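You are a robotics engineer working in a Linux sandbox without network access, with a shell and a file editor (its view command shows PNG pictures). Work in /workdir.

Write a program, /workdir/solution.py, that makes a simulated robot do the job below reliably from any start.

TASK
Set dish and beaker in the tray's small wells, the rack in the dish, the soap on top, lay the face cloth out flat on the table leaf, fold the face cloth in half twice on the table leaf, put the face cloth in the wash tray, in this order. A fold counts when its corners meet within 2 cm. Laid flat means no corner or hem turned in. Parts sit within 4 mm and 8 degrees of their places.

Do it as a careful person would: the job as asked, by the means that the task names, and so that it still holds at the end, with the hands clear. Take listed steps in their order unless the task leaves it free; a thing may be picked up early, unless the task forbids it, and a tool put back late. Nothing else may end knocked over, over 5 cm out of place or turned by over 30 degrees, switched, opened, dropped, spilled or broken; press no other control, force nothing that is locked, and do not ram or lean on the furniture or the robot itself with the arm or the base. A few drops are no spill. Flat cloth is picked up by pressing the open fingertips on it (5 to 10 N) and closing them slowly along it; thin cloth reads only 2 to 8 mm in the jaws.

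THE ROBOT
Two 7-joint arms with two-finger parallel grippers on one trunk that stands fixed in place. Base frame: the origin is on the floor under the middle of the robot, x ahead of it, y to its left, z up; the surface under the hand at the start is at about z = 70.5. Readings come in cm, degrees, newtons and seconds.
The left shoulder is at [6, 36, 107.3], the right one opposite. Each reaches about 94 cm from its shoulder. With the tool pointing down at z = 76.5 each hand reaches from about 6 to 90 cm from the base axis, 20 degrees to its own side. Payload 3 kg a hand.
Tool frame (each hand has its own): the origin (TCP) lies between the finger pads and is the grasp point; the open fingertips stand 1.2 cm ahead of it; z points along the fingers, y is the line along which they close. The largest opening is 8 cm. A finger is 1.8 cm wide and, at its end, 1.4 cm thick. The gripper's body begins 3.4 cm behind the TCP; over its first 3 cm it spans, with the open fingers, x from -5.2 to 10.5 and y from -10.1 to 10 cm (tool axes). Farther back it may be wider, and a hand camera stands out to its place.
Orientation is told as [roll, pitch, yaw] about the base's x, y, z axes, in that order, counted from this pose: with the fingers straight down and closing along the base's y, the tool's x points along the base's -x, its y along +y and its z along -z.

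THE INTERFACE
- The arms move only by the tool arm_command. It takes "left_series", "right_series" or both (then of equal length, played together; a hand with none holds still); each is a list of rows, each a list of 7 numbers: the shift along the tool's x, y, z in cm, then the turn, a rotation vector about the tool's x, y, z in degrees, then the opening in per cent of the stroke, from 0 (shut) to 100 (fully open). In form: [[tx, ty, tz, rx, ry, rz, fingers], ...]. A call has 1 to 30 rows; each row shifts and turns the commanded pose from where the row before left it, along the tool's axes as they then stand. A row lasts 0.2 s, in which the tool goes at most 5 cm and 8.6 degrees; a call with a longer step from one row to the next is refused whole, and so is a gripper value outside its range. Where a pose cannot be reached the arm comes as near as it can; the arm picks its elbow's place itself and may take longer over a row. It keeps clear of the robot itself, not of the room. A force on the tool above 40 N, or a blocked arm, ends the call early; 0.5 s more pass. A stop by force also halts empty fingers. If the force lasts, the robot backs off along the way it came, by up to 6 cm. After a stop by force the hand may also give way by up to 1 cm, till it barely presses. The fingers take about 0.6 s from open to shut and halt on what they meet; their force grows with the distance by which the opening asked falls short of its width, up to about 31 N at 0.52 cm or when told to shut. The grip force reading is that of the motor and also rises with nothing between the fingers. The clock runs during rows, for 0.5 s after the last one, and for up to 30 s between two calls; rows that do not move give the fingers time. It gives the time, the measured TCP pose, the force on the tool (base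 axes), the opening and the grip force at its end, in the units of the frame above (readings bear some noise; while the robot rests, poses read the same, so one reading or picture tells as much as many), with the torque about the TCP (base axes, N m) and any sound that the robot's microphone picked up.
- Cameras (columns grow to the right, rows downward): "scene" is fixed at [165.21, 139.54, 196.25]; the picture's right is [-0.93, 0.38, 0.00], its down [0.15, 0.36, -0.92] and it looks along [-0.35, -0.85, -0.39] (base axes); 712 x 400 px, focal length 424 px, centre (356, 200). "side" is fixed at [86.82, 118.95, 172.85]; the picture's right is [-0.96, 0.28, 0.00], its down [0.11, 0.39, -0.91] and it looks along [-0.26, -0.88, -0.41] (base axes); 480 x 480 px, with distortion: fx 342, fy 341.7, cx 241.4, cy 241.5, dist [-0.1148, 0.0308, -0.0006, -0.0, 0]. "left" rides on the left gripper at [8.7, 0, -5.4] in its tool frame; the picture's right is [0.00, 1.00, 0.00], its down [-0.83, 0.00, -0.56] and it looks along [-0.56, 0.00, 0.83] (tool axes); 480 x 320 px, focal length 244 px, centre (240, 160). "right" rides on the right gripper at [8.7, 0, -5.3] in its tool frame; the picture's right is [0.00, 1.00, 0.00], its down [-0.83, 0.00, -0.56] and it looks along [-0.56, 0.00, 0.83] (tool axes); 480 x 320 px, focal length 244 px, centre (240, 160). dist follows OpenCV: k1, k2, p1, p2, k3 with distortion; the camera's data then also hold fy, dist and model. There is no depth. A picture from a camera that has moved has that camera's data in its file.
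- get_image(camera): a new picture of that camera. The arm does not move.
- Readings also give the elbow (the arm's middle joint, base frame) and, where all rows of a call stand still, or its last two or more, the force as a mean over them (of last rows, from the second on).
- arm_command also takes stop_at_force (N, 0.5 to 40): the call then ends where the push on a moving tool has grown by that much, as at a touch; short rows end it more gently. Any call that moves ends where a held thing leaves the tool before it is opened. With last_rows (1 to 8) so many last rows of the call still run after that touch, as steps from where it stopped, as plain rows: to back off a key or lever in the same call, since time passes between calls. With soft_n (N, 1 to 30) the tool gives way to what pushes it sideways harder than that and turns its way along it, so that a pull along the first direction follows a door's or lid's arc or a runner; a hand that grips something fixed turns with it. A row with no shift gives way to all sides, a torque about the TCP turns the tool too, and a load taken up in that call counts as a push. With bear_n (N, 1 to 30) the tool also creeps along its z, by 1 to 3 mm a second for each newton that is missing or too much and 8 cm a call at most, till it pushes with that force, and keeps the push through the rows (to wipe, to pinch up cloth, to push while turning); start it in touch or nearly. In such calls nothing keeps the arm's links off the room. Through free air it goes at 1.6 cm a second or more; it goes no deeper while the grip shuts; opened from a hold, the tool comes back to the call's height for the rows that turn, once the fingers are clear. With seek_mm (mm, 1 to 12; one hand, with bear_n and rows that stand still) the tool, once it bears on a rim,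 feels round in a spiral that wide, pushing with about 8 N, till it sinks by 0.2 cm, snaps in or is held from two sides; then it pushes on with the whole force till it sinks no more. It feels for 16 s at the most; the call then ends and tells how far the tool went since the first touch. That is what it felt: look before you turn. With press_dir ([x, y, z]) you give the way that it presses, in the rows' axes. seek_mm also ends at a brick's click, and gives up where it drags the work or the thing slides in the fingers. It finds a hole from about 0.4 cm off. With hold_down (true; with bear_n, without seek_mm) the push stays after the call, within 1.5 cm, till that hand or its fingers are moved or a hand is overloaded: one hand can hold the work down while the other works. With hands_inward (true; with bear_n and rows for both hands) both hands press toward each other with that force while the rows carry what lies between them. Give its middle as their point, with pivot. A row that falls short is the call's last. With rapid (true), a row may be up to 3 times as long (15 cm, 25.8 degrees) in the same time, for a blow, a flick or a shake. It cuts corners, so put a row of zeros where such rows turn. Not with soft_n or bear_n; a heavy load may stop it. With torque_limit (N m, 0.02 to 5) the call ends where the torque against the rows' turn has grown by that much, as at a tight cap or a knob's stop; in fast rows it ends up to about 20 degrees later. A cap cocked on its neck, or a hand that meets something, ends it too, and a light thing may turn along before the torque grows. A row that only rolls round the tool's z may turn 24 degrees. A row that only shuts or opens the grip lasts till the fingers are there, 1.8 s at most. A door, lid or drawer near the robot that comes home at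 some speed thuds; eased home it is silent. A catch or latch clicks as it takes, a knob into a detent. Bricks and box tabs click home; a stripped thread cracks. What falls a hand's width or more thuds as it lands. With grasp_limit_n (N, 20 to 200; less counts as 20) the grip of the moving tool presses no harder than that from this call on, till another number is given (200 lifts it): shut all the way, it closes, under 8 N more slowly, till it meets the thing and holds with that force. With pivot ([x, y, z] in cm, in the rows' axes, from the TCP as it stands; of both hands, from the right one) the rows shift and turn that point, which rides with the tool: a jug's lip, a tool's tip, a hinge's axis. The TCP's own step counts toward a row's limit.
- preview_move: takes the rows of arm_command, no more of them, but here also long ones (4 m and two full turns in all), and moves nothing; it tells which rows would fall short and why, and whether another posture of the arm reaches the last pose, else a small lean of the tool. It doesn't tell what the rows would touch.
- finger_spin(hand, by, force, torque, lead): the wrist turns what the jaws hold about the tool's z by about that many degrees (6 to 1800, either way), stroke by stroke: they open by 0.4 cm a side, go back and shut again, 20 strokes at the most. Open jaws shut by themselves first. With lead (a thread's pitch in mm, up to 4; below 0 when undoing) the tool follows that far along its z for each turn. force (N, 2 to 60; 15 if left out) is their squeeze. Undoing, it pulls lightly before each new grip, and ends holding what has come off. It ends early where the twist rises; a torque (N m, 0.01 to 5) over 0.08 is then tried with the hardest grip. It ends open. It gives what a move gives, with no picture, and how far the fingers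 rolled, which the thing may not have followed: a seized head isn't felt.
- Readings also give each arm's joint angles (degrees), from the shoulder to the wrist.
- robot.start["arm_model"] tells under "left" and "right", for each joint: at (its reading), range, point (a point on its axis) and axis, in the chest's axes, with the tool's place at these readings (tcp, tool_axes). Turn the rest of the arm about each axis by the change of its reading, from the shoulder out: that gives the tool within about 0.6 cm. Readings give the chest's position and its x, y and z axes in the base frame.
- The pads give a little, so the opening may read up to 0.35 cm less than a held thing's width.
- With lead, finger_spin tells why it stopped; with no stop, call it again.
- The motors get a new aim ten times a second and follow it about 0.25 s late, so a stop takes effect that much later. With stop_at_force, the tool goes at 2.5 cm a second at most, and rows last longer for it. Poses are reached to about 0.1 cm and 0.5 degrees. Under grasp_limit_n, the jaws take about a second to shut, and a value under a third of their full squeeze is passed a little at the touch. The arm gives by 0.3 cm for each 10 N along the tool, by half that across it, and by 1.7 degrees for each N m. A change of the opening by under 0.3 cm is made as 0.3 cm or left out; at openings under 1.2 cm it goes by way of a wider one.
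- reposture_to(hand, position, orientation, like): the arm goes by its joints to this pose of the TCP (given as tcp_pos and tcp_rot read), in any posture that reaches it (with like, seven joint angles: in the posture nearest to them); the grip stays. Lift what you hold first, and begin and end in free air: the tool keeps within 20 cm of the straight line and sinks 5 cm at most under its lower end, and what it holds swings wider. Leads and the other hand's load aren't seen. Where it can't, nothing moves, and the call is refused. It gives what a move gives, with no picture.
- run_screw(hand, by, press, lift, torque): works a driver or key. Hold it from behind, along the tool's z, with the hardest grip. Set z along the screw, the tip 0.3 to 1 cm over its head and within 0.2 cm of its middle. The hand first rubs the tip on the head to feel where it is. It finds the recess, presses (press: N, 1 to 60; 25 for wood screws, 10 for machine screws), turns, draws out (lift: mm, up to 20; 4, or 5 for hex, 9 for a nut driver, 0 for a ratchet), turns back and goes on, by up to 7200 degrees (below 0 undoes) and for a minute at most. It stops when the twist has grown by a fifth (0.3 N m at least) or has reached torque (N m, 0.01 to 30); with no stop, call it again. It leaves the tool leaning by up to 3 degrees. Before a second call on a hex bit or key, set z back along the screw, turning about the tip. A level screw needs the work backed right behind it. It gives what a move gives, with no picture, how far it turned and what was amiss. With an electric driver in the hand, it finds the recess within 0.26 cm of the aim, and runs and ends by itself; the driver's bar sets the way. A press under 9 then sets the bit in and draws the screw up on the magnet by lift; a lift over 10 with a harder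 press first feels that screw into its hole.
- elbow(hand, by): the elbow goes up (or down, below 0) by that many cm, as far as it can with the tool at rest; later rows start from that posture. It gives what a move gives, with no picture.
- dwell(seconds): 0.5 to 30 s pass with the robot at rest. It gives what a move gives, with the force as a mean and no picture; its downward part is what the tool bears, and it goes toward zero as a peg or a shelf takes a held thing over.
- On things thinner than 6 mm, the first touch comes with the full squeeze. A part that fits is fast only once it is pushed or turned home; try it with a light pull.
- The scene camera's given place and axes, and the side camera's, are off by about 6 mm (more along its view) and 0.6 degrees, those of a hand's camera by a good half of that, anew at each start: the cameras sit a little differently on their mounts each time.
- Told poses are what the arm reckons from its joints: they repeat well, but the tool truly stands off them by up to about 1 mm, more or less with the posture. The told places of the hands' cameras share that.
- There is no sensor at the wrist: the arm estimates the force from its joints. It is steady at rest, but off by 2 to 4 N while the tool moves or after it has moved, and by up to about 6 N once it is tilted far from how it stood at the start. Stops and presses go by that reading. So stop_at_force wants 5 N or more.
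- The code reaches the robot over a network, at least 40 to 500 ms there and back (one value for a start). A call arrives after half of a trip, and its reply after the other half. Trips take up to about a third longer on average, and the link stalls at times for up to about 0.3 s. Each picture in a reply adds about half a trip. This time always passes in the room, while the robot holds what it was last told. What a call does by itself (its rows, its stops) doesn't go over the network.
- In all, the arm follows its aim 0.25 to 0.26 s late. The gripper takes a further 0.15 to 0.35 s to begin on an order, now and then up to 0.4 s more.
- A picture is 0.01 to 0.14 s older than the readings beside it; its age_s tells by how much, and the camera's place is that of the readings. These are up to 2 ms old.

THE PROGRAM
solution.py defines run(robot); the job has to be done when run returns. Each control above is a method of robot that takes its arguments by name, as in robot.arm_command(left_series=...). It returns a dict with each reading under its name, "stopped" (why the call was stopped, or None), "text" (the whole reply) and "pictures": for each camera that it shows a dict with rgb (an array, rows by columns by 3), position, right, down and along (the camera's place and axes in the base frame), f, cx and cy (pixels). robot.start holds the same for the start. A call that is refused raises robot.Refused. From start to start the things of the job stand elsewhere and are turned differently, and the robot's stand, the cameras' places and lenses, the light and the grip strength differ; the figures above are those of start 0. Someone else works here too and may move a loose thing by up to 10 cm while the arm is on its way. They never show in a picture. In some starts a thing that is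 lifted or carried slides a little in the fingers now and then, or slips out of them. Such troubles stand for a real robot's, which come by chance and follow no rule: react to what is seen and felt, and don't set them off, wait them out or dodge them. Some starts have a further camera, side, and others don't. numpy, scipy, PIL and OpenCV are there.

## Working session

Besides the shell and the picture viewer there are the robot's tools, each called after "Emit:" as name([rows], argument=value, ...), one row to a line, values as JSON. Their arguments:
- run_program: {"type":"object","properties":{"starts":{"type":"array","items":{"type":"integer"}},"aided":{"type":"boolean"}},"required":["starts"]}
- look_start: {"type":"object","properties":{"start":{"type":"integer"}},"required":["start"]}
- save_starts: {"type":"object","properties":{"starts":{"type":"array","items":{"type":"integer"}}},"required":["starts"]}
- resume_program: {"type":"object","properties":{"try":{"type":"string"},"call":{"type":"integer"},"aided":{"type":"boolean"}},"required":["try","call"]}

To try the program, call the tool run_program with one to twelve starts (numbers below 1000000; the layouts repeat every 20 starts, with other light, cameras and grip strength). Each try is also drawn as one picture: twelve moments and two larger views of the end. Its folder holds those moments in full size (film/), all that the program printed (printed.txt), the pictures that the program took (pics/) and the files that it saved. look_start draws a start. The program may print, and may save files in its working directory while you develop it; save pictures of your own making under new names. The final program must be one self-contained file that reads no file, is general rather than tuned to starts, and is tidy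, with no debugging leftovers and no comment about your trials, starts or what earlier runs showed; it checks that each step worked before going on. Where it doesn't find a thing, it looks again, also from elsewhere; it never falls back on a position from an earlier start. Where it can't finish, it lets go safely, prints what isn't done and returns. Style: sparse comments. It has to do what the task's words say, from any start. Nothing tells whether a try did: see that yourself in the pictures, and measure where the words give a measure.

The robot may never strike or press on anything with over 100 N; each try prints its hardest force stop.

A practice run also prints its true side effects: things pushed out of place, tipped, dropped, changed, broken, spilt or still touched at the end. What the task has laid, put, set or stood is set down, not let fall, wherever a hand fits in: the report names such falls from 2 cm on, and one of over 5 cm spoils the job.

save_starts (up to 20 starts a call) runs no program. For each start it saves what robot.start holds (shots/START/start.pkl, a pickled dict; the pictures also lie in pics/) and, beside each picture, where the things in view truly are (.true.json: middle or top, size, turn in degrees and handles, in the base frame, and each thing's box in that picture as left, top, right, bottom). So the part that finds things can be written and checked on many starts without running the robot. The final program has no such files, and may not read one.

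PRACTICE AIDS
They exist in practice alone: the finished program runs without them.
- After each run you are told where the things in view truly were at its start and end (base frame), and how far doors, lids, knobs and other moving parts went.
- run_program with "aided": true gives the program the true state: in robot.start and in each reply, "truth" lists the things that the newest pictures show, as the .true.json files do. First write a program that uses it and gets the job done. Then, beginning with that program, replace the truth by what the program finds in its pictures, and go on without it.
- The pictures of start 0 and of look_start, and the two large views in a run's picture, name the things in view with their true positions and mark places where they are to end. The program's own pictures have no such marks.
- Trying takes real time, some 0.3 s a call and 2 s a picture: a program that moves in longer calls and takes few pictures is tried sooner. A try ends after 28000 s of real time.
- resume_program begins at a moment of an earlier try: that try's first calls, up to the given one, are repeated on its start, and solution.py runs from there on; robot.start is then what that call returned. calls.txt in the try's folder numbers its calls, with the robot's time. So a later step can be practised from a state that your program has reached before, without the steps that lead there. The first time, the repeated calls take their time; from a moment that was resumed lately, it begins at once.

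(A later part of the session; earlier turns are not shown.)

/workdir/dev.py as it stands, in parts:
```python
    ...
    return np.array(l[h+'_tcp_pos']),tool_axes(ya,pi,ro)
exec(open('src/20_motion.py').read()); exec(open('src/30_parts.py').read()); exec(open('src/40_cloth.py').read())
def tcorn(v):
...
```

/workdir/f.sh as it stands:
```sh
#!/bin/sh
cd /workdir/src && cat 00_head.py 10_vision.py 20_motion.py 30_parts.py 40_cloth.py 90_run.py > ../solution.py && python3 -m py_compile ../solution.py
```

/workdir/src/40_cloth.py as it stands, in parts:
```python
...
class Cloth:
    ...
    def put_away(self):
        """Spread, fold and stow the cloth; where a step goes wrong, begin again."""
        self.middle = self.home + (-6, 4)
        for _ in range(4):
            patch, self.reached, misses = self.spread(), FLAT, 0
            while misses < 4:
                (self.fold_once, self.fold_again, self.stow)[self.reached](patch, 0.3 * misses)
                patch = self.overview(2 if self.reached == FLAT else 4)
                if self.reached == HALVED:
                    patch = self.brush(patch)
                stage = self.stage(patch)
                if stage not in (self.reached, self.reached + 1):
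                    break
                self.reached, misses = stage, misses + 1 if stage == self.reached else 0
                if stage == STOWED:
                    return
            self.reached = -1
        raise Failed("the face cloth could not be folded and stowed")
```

```bash
cd /workdir; cat src/00_head.py src/30_parts.py
```

```text
"""Set up the wash tray: seat the small parts, then spread, fold and stow the face cloth.

Lengths are in cm and angles in degrees, in the robot's base frame.
"""
from collections import namedtuple
from contextlib import suppress
from copy import copy
from itertools import product

import cv2
import numpy as np
from scipy import ndimage
from scipy.optimize import least_squares
from scipy.spatial.transform import Rotation

TABLE = 70.5
HANDS = ("left", "right")
SIDE = {"left": 1.0, "right": -1.0}
OTHER = {"left": "right", "right": "left"}
UP = np.array([0.0, 0.0, 1.0])

STROKE = 8.0
TIP = 1.25
CAMERA_AT = np.array([8.7, 0.0, -5.35])
CAMERA_ALONG = np.array([-0.562, 0.0, 0.827])
CAMERA_DOWN = np.array([-0.827, 0.0, -0.562])
NADIR_PITCH = 34.0

Shape = namedtuple("Shape", "name colour length width height corner bevel glossy")
TRAY = Shape("tray", "tan", 29.0, 21.0, 2.0, 1.1, 0.1, False)
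DISH = Shape("dish", "blue", 9.0, 5.8, 2.4, 0.5, 0.1, True)
BEAKER = Shape("beaker", "blue", 5.4, 5.4, 8.0, 2.7, 0.05, True)
RACK = Shape("rack", "brown", 7.8, 4.6, 1.6, 0.15, 0.08, False)
SOAP = Shape("soap", "yellow", 6.8, 4.2, 2.2, 0.5, 0.4, False)
OBLONG_WELL = Shape("oblong well", "hole", 9.2, 6.0, 1.4, 0.1, 0.0, True)
ROUND_WELL = Shape("round well", "hole", 5.6, 5.6, 1.4, 2.8, 0.0, True)

# Hue (angle of log B/G against log R/G), its tolerance, and the least saturation.
COLOURS = {
    "blue": (143, 32, 0.22),
    "green": (-147, 30, 0.2),
    "yellow": (-74, 11, 0.2),
    "tan": (-61, 13, 0.28),
    "brown": (-37, 17, 0.24),
}


class Failed(Exception):
    """A step that could not be completed."""


def unit(v):
    v = np.asarray(v, float)
    return v / max(np.linalg.norm(v), 1e-9)


def dist(a, b):
    return float(np.linalg.norm(np.asarray(a)[:2] - np.asarray(b)[:2]))


def heading(v):
    return float(np.degrees(np.arctan2(v[1], v[0])))


def direction(angle):
    return np.array([np.cos(np.radians(angle)), np.sin(np.radians(angle))])


def across(v):
    return np.array([-v[1], v[0]])


def wrap(angle, period=360.0):
    return (angle + period / 2) % period - period / 2


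def at(xy, z):
    return np.array([xy[0], xy[1], z], float)


def turn(axis, angle):
    return Rotation.from_rotvec(unit(axis) * np.radians(angle)).as_matrix()


def tool_axes(yaw=0.0, pitch=0.0, roll=0.0):
    angles = Rotation.from_euler("xyz", [roll, pitch, yaw], degrees=True)
    return angles.as_matrix() @ np.diag([-1.0, 1.0, -1.0])


class Pose:
    """Where a rigid thing is: the middle of its underside, and its axes."""

    def __init__(self, foot, axes):
        self.foot = np.array(foot, float)
        self.axes = turn(UP, axes) if np.isscalar(axes) else axes

    @property
    def yaw(self):
        return heading(self.axes[:, 0])

    @property
    def tilt(self):
        return float(np.degrees(np.arccos(np.clip(self.axes[2, 2], -1, 1))))

    def point(self, local):
        return self.foot + np.asarray(local, float) @ self.axes.T

    def nudged(self, delta):
        spin = Rotation.from_rotvec(np.radians(delta[3:])).as_matrix()
        return Pose(self.point(delta[:3]), self.axes @ spin)


# ---------------------------------------------------------------- the small parts

# A seat's spot in the tray, its floor and rim over the table, and the thing that forms it.
Seat = namedtuple("Seat", "spot floor rim socket")
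SEATS = {
    DISH: Seat((10.4, 4.04), 0.6, 2.0, OBLONG_WELL),
    BEAKER: Seat((10.4, -5.7), 0.6, 2.0, ROUND_WELL),
    RACK: Seat((10.4, 4.04), 1.8, 3.0, DISH),
    SOAP: Seat((10.4, 4.04), 3.4, 3.4, DISH),
}
# Height of the TCP over a part's underside when it is gripped.
GRIP_HEIGHT = {DISH: 2.15, BEAKER: 5.7, RACK: 1.7, SOAP: 1.55}
WELL_FLOOR = TABLE + 0.6
LARGE_WELL = (-4.0, 0.0)
BEAKER_WAITS = (-5.0, 1.0, 0.6)
LEVELS = (TABLE, WELL_FLOOR + 0.3, TABLE + 2.0, TABLE + 3.2)
BODY_HEIGHT = 3.4
BODY_PLAN = ((-5.2, -10.1), (10.5, 10.1))


def box_distance(points, low, high):
    """Distance of points from a box in the plane; below 0 inside it."""
    beyond = np.maximum(np.array(low) - points[..., :2], points[..., :2] - np.array(high))
    return np.linalg.norm(np.maximum(beyond, 0), axis=-1) + np.minimum(beyond.max(axis=-1), 0)


def route(start, goal, toll):
    """The cheapest smooth way between two points of the plane, given a toll for each spot."""
    count = max(2, int(dist(start, goal) / 1.5))
    aside = np.arange(-20, 20.1, 0.5)
    spots = np.linspace(start, goal, count + 1)[:, None] + aside[:, None] * across(unit(goal - start))
    steps = np.hypot(dist(start, goal) / count, aside[:, None] - aside)
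    steps[steps > 4.5] = 1e6
    cost, choices = np.where(aside == 0, 0, 1e6), []
    for tolls in toll(spots[1:]):
        options = cost + steps * (1 + tolls[:, None])
        choices.append(options.argmin(axis=1))
        cost = options.min(axis=1)
    lanes = [len(aside) // 2]
    for choice in reversed(choices):
        lanes.insert(0, choice[lanes[0]])
    way = spots[np.arange(count + 1), lanes]
    way[1:-1] = (way[:-2] + 2 * way[1:-1] + way[2:]) / 4
    return way


class Parts:
    """Finds the tray and the small parts, and puts each part in its seat."""

    def __init__(self, arms):
        self.arms = arms
        self.poses = {}
        self.seated = set()
        self.cloth = np.zeros((0, 2))
        self.leaf_x = None

    @property
    def tray(self):
        return self.poses[TRAY]

    def seat_pose(self, shape, height=None):
        seat = SEATS[shape]
        return Pose(self.tray.point([*seat.spot, seat.floor if height is None else height]),
                    self.tray.yaw - 90)

    # ---- finding

    def find_tray(self):
        """Find the tray, and calibrate the left camera on it."""
        arms = self.arms
        for spot in ((57, 18), (52, 32), (62, 0), (50, -15)):
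            views = [arms.inspect("left", at(spot, TABLE), 49)]
            tray = detect(views, TRAY, np.subtract(spot, 22), np.add(spot, 26), within=3)
            if tray is None:
                continue
            views += [arms.inspect("left", tray.foot + (ahead, 0, 0), distance, yaw, pitch)
                      for ahead, distance, yaw, pitch in ((4, 30, 0, 20), (0, 30, -90, 20), (2, 34, -170, 5))]
            tray = fit([(view, TRAY) for view in views], {TRAY: Pose(tray.foot, wrap(tray.yaw, 180))},
                       mounts=[arms.cameras["left"].mount], reaches=(10, 5, 3, 2))[TRAY]
            if support(views, TRAY, tray)[0] > 0.6:
                self.poses[TRAY] = tray
                return
        raise Failed("the tray was not found")

    def sees_tray(self, view):
        """Whether the tray is about where it was; if so, its pose is brought up to date."""
        tray = fit([(view, TRAY)], {TRAY: self.tray}, spread=(0.5, 0.5, 1, 1, 1, 0.1), reaches=(14, 7, 3))[TRAY]
        seen = support([view], TRAY, tray, 2.5)[0] > 0.65
        if seen:
            self.poses[TRAY] = tray
        return seen

    def follow_tray(self):
        if not self.sees_tray(self.arms.inspect("left", self.tray.foot, 34)):
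            self.find_tray()

    def survey(self):
        """Find the parts, and calibrate the right camera on them."""
        arms = self.arms
        self.find_tray()
        self.leaf_x = self.tray.foot[0] + 1
        middle = self.tray.foot + (6, -28, 0)
        views = [arms.inspect("left", middle, 32, -90, 13), arms.inspect("left", middle, 40)]
        for shape in SEATS:
            pose = detect(views, shape, middle - (20, 32, 0), middle + (16, 20, 0))
            if pose is not None:
                self.poses[shape] = pose
        grid = Grid(middle - (35, 35, 0), middle + (15, 30, 0), 1.0)
        green, seen = grid.merge(views, TABLE + 2, lambda v: v.colour("green"))
        self.cloth = grid.xy[ndimage.binary_erosion((green > 0.4) & (seen > 0.5), iterations=2)]
        found = {shape: pose for shape, pose in self.poses.items() if shape is not TRAY}
        if len(found) > 1:
            middle = at(np.mean([pose.foot for pose in found.values()], axis=0), TABLE)
            views += [arms.inspect("right", middle, 36), arms.inspect("right", middle, 30, 90, 13)]
            self.poses.update(fit(list(product(views, found)), found,
                                  mounts=[arms.cameras["right"].mount], reaches=(9, 5, 3, 2)))
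        for shape in SEATS:
            if shape not in self.poses:
                self.find(shape)

    def find(self, shape):
        """Look for a part, first where it was last seen, then along the leaf."""
        spots = [(self.poses.pop(shape).foot, 28)] if shape in self.poses else []
        spots += [(self.tray.foot + (4, y, 0), 38) for y in (-22, 0, -46, -70)]
        taken = [self.poses[other].foot for other in self.seated if other.colour == shape.colour]
        for spot, distance in spots:
            hand = "left" if spot[1] > -8 else "right"
            views = [self.arms.inspect(hand, at(spot, TABLE), distance, yaw, pitch)
                     for yaw, pitch in ((0, NADIR_PITCH), (-70 * SIDE[hand], 13))]
            pose = detect(views, shape, spot - 0.55 * distance, spot + 0.55 * distance, LEVELS, taken=taken)
            if pose is not None:
                self.poses[shape] = self.settled(views, shape, pose)
                return
        raise Failed(f"the {shape.name} was not found")

    def settled(self, views, shape, pose):
        """The pose put level on a known floor, if it is near enough to one."""
        floor = min((TABLE, WELL_FLOOR, TABLE + TRAY.height), key=lambda z: abs(z - pose.foot[2]))
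        if box_distance((pose.foot - self.tray.foot) @ self.tray.axes, (-14.5, -10.5), (14.5, 10.5)) > 0:
            floor = TABLE
        if pose.tilt > 12 or abs(floor - pose.foot[2]) > 0.5:
            return pose
        return fit([(view, shape) for view in views], {shape: Pose(at(pose.foot, floor), pose.yaw)})[shape]

    # ---- gripping

    def clearance(self, shape, position, axes, others=None):
        """Least distance between the other things and the gripper, opened for this part."""
        least = 20.0
        for other in others or self.poses:
            pose = self.poses[other]
            plan = outline(other)[0]
            points = (pose.point(np.c_[plan, np.full(len(plan), other.height)]) - position) @ axes
            rise = -points[:, 2].min()
            if other is shape or rise < -TIP:
                continue
            span = shape.width / 2 + 2.2 + max(rise, 0)
            low, high = BODY_PLAN if rise > BODY_HEIGHT - 0.4 else ((-1, -span), (1, span))
            least = min(least, box_distance(points, low, high).min())
        return least

    def grasp(self, hand, shape, pose):
        """The best tool pose for gripping a part, and how far it is out of reach."""
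        position = pose.point([0, 0, GRIP_HEIGHT[shape]])
        options = []
        for yaw in range(0, 360, 15) if shape is BEAKER else (0, 180):
            axes = pose.axes @ tool_axes(yaw)
            reach = max(strain(hand, position + rise * UP, axes) for rise in (0, 8))
            room = self.clearance(shape, position, axes)
            detour = abs(twist(hand, position, axes) + 90 * SIDE[hand]) / 100
            cost = 20 * max(reach, 0) + 10 * max(0.3 - room, 0) - min(room, 2) + detour
            options.append((cost, (position, axes), reach))
        return min(options, key=lambda option: option[0])[1:]

    def holds(self, hand, shape):
        return abs(self.arms.gap(hand) - shape.width + 0.1) < 0.45

    def pick(self, hand, shape):
        """Grip a part where it lies. False if it isn't there or isn't held."""
        arms, pose = self.arms, self.poses[shape]
        position, axes = self.grasp(hand, shape, pose)[0]
        arms.opening[hand] = STROKE
        over = shape.height - GRIP_HEIGHT[shape]
        arms.go(hand, (position - (over + 7) * axes[:, 2], axes))
        for _ in range(2):
            view = arms.look(hand)
            pose = fit([(view, shape)], {shape: pose}, reaches=(12, 6, 3))[shape]
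            if support([view], shape, pose, 3)[0] < 0.45:
                return False
            self.poses[shape] = pose
            position = pose.point([0, 0, GRIP_HEIGHT[shape]])
            if shape is not BEAKER:
                axes = pose.axes @ tool_axes(0 if axes[:, 1] @ pose.axes[:, 1] > 0 else 180)
            arms.opening[hand] = shape.width + 1.2
            if not arms.move({hand: [(position - (over + 3) * axes[:, 2], axes)]}, speed=0.5, ease=0, stop_at_force=14):
                return False
        if any(arms.move({hand: [(position, axes)]}, speed=0.5, ease=0, stop_at_force=limit)
               or arms.pose(hand)[0][2] < position[2] + 0.35 for limit in (7, 8)):
            arms.grip({hand: 0}, rows=4)
            if self.holds(hand, shape):
                return True
        self.release(hand, shape)
        return False

    def release(self, hand, shape):
        arms = self.arms
        arms.grip({hand: shape.width + 1.0})
        position, axes = arms.pose(hand)
        arms.move({hand: [(position + 3.5 * UP, axes)]}, speed=1.5)
        arms.opening[hand] = STROKE
        arms.shift({hand: (shape.height - GRIP_HEIGHT[shape] + 4) * UP})

    def in_hand(self, hand, shape, below):
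        """The pose of a part held level, `below` the TCP."""
        position, axes = self.arms.pose(hand)
        return Pose(position - below * UP, heading(axes[:, 1]) - 90)

    def carry(self, hand, shape, goal):
        """Take a held part low over the table, round the beaker and the cloth, to above a pose."""
        arms = self.arms
        position, axes = arms.pose(hand)
        # High enough to clear the tray's rim even if the part slides down in the fingers.
        height = max(goal.foot[2] + 1 + GRIP_HEIGHT[shape], TABLE + 3.6 + 1.15 * GRIP_HEIGHT[shape],
                     WELL_FLOOR + BEAKER.height + 0.7 - BODY_HEIGHT, position[2] + 1.5)

        def toll(spots):
            cost = np.maximum(abs(spots[..., 0] - self.leaf_x) - 12, 0)
            if shape is not BEAKER and BEAKER in self.poses:
                cost += 3 * np.maximum(11 - np.linalg.norm(spots - self.poses[BEAKER].foot[:2], axis=-1), 0)
            if len(self.cloth):
                gap = np.linalg.norm(spots[..., None, :] - self.cloth[::3], axis=-1).min(axis=-1)
                cost += 0.5 * np.maximum(5 - gap, 0)
            return cost

        way = route(position[:2], goal.foot[:2], toll)
        start, end = (at(position, height), axes), (at(goal.foot, height), tool_axes(goal.yaw))
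        shares = np.clip(np.linspace(0, 1.3, len(way)), 0, 1)
        path = [(at(xy, height), blend(hand, start, end, share)[1]) for xy, share in zip(way, shares)]
        for leg, speed in (([start], 1.5), (path, 3.0)):
            arrived = arms.move({hand: leg}, speed=speed)
            if not (arrived and self.holds(hand, shape)):
                self.put_down(hand, shape)
                return False
            self.poses[shape] = self.in_hand(hand, shape, GRIP_HEIGHT[shape])
        return True

    def put_down(self, hand, shape):
        """Set down what is still held, wherever the hand is, and let go."""
        here = self.in_hand(hand, shape, GRIP_HEIGHT[shape])
        if self.holds(hand, shape):
            self.arms.lower(hand, TABLE + GRIP_HEIGHT[shape] - 0.1)
        else:
            here.foot = (2 * here.foot + self.poses[shape].foot) / 3
        self.poses[shape] = here
        self.release(hand, shape)

    # ---- placing

    def free_spot(self, hand, shape):
        """A pose on the leaf where a part can wait, with room for the left hand to take it."""
        options = []
        for x, y, yaw in product(range(-6, 14, 2), range(-56, -16, 2), (-90, -45, 0, 45)):
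            pose = Pose(self.tray.foot + (x, y, 0), float(yaw))
            position, axes = pose.point([0, 0, GRIP_HEIGHT[shape]]), tool_axes(yaw)
            reach = max(strain(h, position + 8 * UP, axes) for h in {hand, "left"})
            gaps = [dist(pose.foot, p.foot) - (11 if BEAKER in (shape, other) else 5)
                    for other, p in self.poses.items() if other is not shape]
            gaps += [np.linalg.norm(self.cloth - pose.foot[:2], axis=1).min(initial=20) - 2]
            cost = 5 * max(reach + 2, 0) + 2 * max(6 - min(gaps), 0) + abs(yaw) / 90
            options.append((cost + dist(pose.foot, self.poses[shape].foot) / 20, pose, position, axes))
        options.sort(key=lambda option: option[0])
        return min(options[:40], key=lambda option:
                   option[0] + 10 * max(1 - self.clearance(shape, *option[2:]), 0))[1]

    def shift_part(self, hand, shape, goal):
        """Move a part to a waiting place; whether it got there."""
        if not (self.pick(hand, shape) and self.carry(hand, shape, goal)):
            self.find(shape)
            return False
        self.arms.lower(hand, goal.foot[2] + GRIP_HEIGHT[shape] - 0.05, speed=0.4)
        self.release(hand, shape)
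        self.poses[shape] = goal
        return True

    def socket(self, view, shape):
        """The well or dish that takes a part, as seen; None if it isn't where it should be."""
        socket, expected = SEATS[shape].socket, self.seat_pose(shape, WELL_FLOOR - TABLE)
        seen = fit([(view, socket)], {socket: expected},
                   spread=(0.2, 0.1, 1, 1, 1, 0.3), reaches=(12, 6, 3))[socket]
        if support([view], socket, seen, 2)[0] < 0.45:
            return None
        self.tray.foot += seen.foot - expected.foot
        return seen

    def held(self, view, shape, below):
        """The pose of the part in the left hand, as seen; None if it isn't square in the fingers."""
        look = shape._replace(colour="cool", glossy=False) if shape.glossy else shape
        guess = self.in_hand("left", shape, below)
        for slack in (0.3, 0.02):
            pose = fit([(view, look)], {look: guess}, free=(0, 1, 2, 5),
                       spread=(1, 0.03, slack, 1, 1, 0.5), reaches=(22, 10, 5, 3))[look]
            if abs(pose.foot[2] - guess.foot[2]) > 0.2:
                break
        return pose if self.holds("left", shape) and support([view], look, pose, 2)[0] >= 0.25 else None

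    def insert(self, shape):
        """Line the held part up by sight and lower it into its seat. False if it won't go in."""
        arms, seat, below = self.arms, SEATS[shape], GRIP_HEIGHT[shape]
        rim, hover = TABLE + seat.rim, 1.0
        for _ in range(8):
            position, axes = arms.pose("left")
            arms.move({"left": [(at(position, rim + below + hover), axes)]},
                      speed=0.5, ease=0, settle=1, stop_at_force=12)
            view, (position, axes) = arms.look("left"), arms.pose("left")
            held = self.held(view, shape, below)
            if held is None:
                return False
            below = position[2] - held.foot[2]
            # A part that has slid down in the fingers hides its seat until it is raised again.
            if held.foot[2] < rim + hover - 0.4:
                continue
            beyond = view.without(shape, held)
            socket = self.socket(beyond, shape) if self.sees_tray(beyond) else None
            if socket is None:
                hover += 0.25
                continue
            shift = at(socket.foot - held.foot, 0)
            spin = 0 if shape is BEAKER else wrap(socket.yaw - held.yaw, 180)
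            arms.move({"left": [(position + shift, turn(UP, spin) @ axes)]}, speed=1, ease=0)
            if np.linalg.norm(shift) > 0.4:
                continue
            end = max(TABLE + seat.floor + below - 0.05, rim + TIP + 0.05)
            if arms.lower("left", end, speed=0.25) < (0.8 if shape is SOAP else 0.5 * (rim + below - end)):
                return True
        return False

    def sits(self, shape):
        """Whether the part is seen in its seat, from where the left hand stands."""
        view = self.arms.look("left")
        if not self.sees_tray(view):
            return False
        seat = self.seat_pose(shape)
        # Only the top of the rack shows over the dish's rim.
        sunk = 1.2 if shape is RACK else 0.0
        look = shape._replace(height=shape.height - sunk)
        pose = fit([(view, look)], {look: Pose(seat.foot + sunk * UP, seat.axes)}, reaches=(9, 5, 3))[look]
        self.poses[shape] = Pose(pose.foot - sunk * UP, pose.axes)
        if shape is SOAP:
            seat = self.socket(view.without(shape, pose), shape) or seat
        square = shape is BEAKER or abs(wrap(pose.yaw - seat.yaw, 180)) < 5
        near = dist(pose.foot, seat.foot) < (0.3 if shape is SOAP else 0.4)
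        return support([view], look, pose, 2)[0] > 0.5 and near and square

    def seat(self, shape):
        """Bring a part to its seat, by way of the other hand if it is out of the left one's reach."""
        for attempt in range(10):
            grip, reach = self.grasp("left", shape, self.poses[shape])
            if reach > 0 and self.grasp("right", shape, self.poses[shape])[1] < reach:
                self.shift_part("right", shape, self.free_spot("right", shape))
                continue
            # The gripper doesn't fill the corners of its plan, so a tight spot is first tried by feel.
            if self.clearance(shape, *grip, [BEAKER]) < (0 if attempt > 1 else -2):
                self.get_past_beaker(shape)
                continue
            if self.pick("left", shape) and self.carry("left", shape, self.seat_pose(shape, SEATS[shape].rim)):
                if self.insert(shape):
                    self.release("left", shape)
                    if self.sits(shape):
                        self.seated.add(shape)
                        return
                elif not self.holds("left", shape) or self.carry("left", shape, self.free_spot("left", shape)):
                    self.put_down("left", shape)
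                self.follow_tray()
            self.find(shape)
            if shape is not BEAKER and BEAKER not in self.seated:
                self.find(BEAKER)
        raise Failed(f"the {shape.name} could not be seated")

    def get_past_beaker(self, shape):
        """Move the beaker off a part that has come to lie too near it; a seated one is put back."""
        was_seated = BEAKER in self.seated
        self.seated.discard(BEAKER)
        if self.shift_part("left", BEAKER, self.free_spot("left", BEAKER)) and was_seated:
            self.shift_part("left", shape, self.free_spot("left", shape))
        if was_seated:
            self.seat(BEAKER)

    def seat_all(self):
        """Seat the parts in their order. The tall beaker waits in the large well till the dish is in."""
        for _ in range(3):
            beyond_reach = self.grasp("left", BEAKER, self.poses[BEAKER])[1] > 0
            if beyond_reach or self.shift_part("left", BEAKER, Pose(self.tray.point(BEAKER_WAITS), -90.0)):
                break
        for shape in SEATS:
            self.seat(shape)

    def confirm(self, shape):
        """Look again at a seated part, and seat it anew if it has left its place."""
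        for _ in range(2):
            seat = self.seat_pose(shape)
            self.arms.opening["left"] = STROKE
            self.arms.go("left", (seat.point([0, 0, shape.height + 7.5]), tool_axes(seat.yaw)))
            if self.sits(shape):
                return
            self.find_tray()
        self.seated.remove(shape)
        self.find(shape)
        self.seat(shape)
```

```bash
cd /workdir; python3 - <<'E'
p='src/40_cloth.py'
s=open(p).read()
old="""        self.middle = self.home + (-6, 4)
        for _ in range(4):"""
new="""        self.middle = self.home + (-6, 4)
        for _ in range(6):"""
assert old in s
open(p,'w').write(s.replace(old,new))
E
./b.sh 90_run.py clog.py w1.py; timeout 500 python3 mock.py | tail -5; ./f.sh; cp solution.py src/sol_053.txt; wc -l solution.py; tail -30 solution.py
```

```text
45.5 16.5 shake_ pull lay fold_o fold_a stow [23.3 68.1] 231 []
45.5 36.5 shake_ pull lay fold_o fold_a stow [25.4 64. ] 227 []
45.5 36.5 shake_ pull lay fold_o fold_a stow [25.4 64. ] 228 []
65.5 31.5 shake_ pull lay fold_o fold_a stow [31.7 71.1] 228 [('travel', 'reach', 'left')]
65.5 31.5 shake_ pull lay fold_o fold_a stow [31.7 71.1] 228 [('travel', 'reach', 'left')]
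1624 solution.py
                    break
                self.reached, misses = stage, misses + 1 if stage == self.reached else 0
                if stage == STOWED:
                    return
            self.reached = -1
        raise Failed("the face cloth could not be folded and stowed")


# ---------------------------------------------------------------- the job

CLOTH_STEPS = ("lay the face cloth flat", "fold it once", "fold it again", "put it in the tray")


def run(robot):
    arms = Arms(robot)
    parts = Parts(arms)
    cloth = Cloth(arms, parts)
    try:
        parts.survey()
        parts.seat_all()
        cloth.put_away()
        for shape in (BEAKER, SOAP):
            parts.confirm(shape)
    except Failed as failure:
        undone = [f"seat the {shape.name}" for shape in SEATS if shape not in parts.seated]
        undone += CLOTH_STEPS[cloth.reached + 1:]
        print(f"Stopped: {failure}. Not done: {', '.join(undone) or 'the last look at the tray'}.")
    finally:
        with suppress(Failed):
            arms.withdraw()
```

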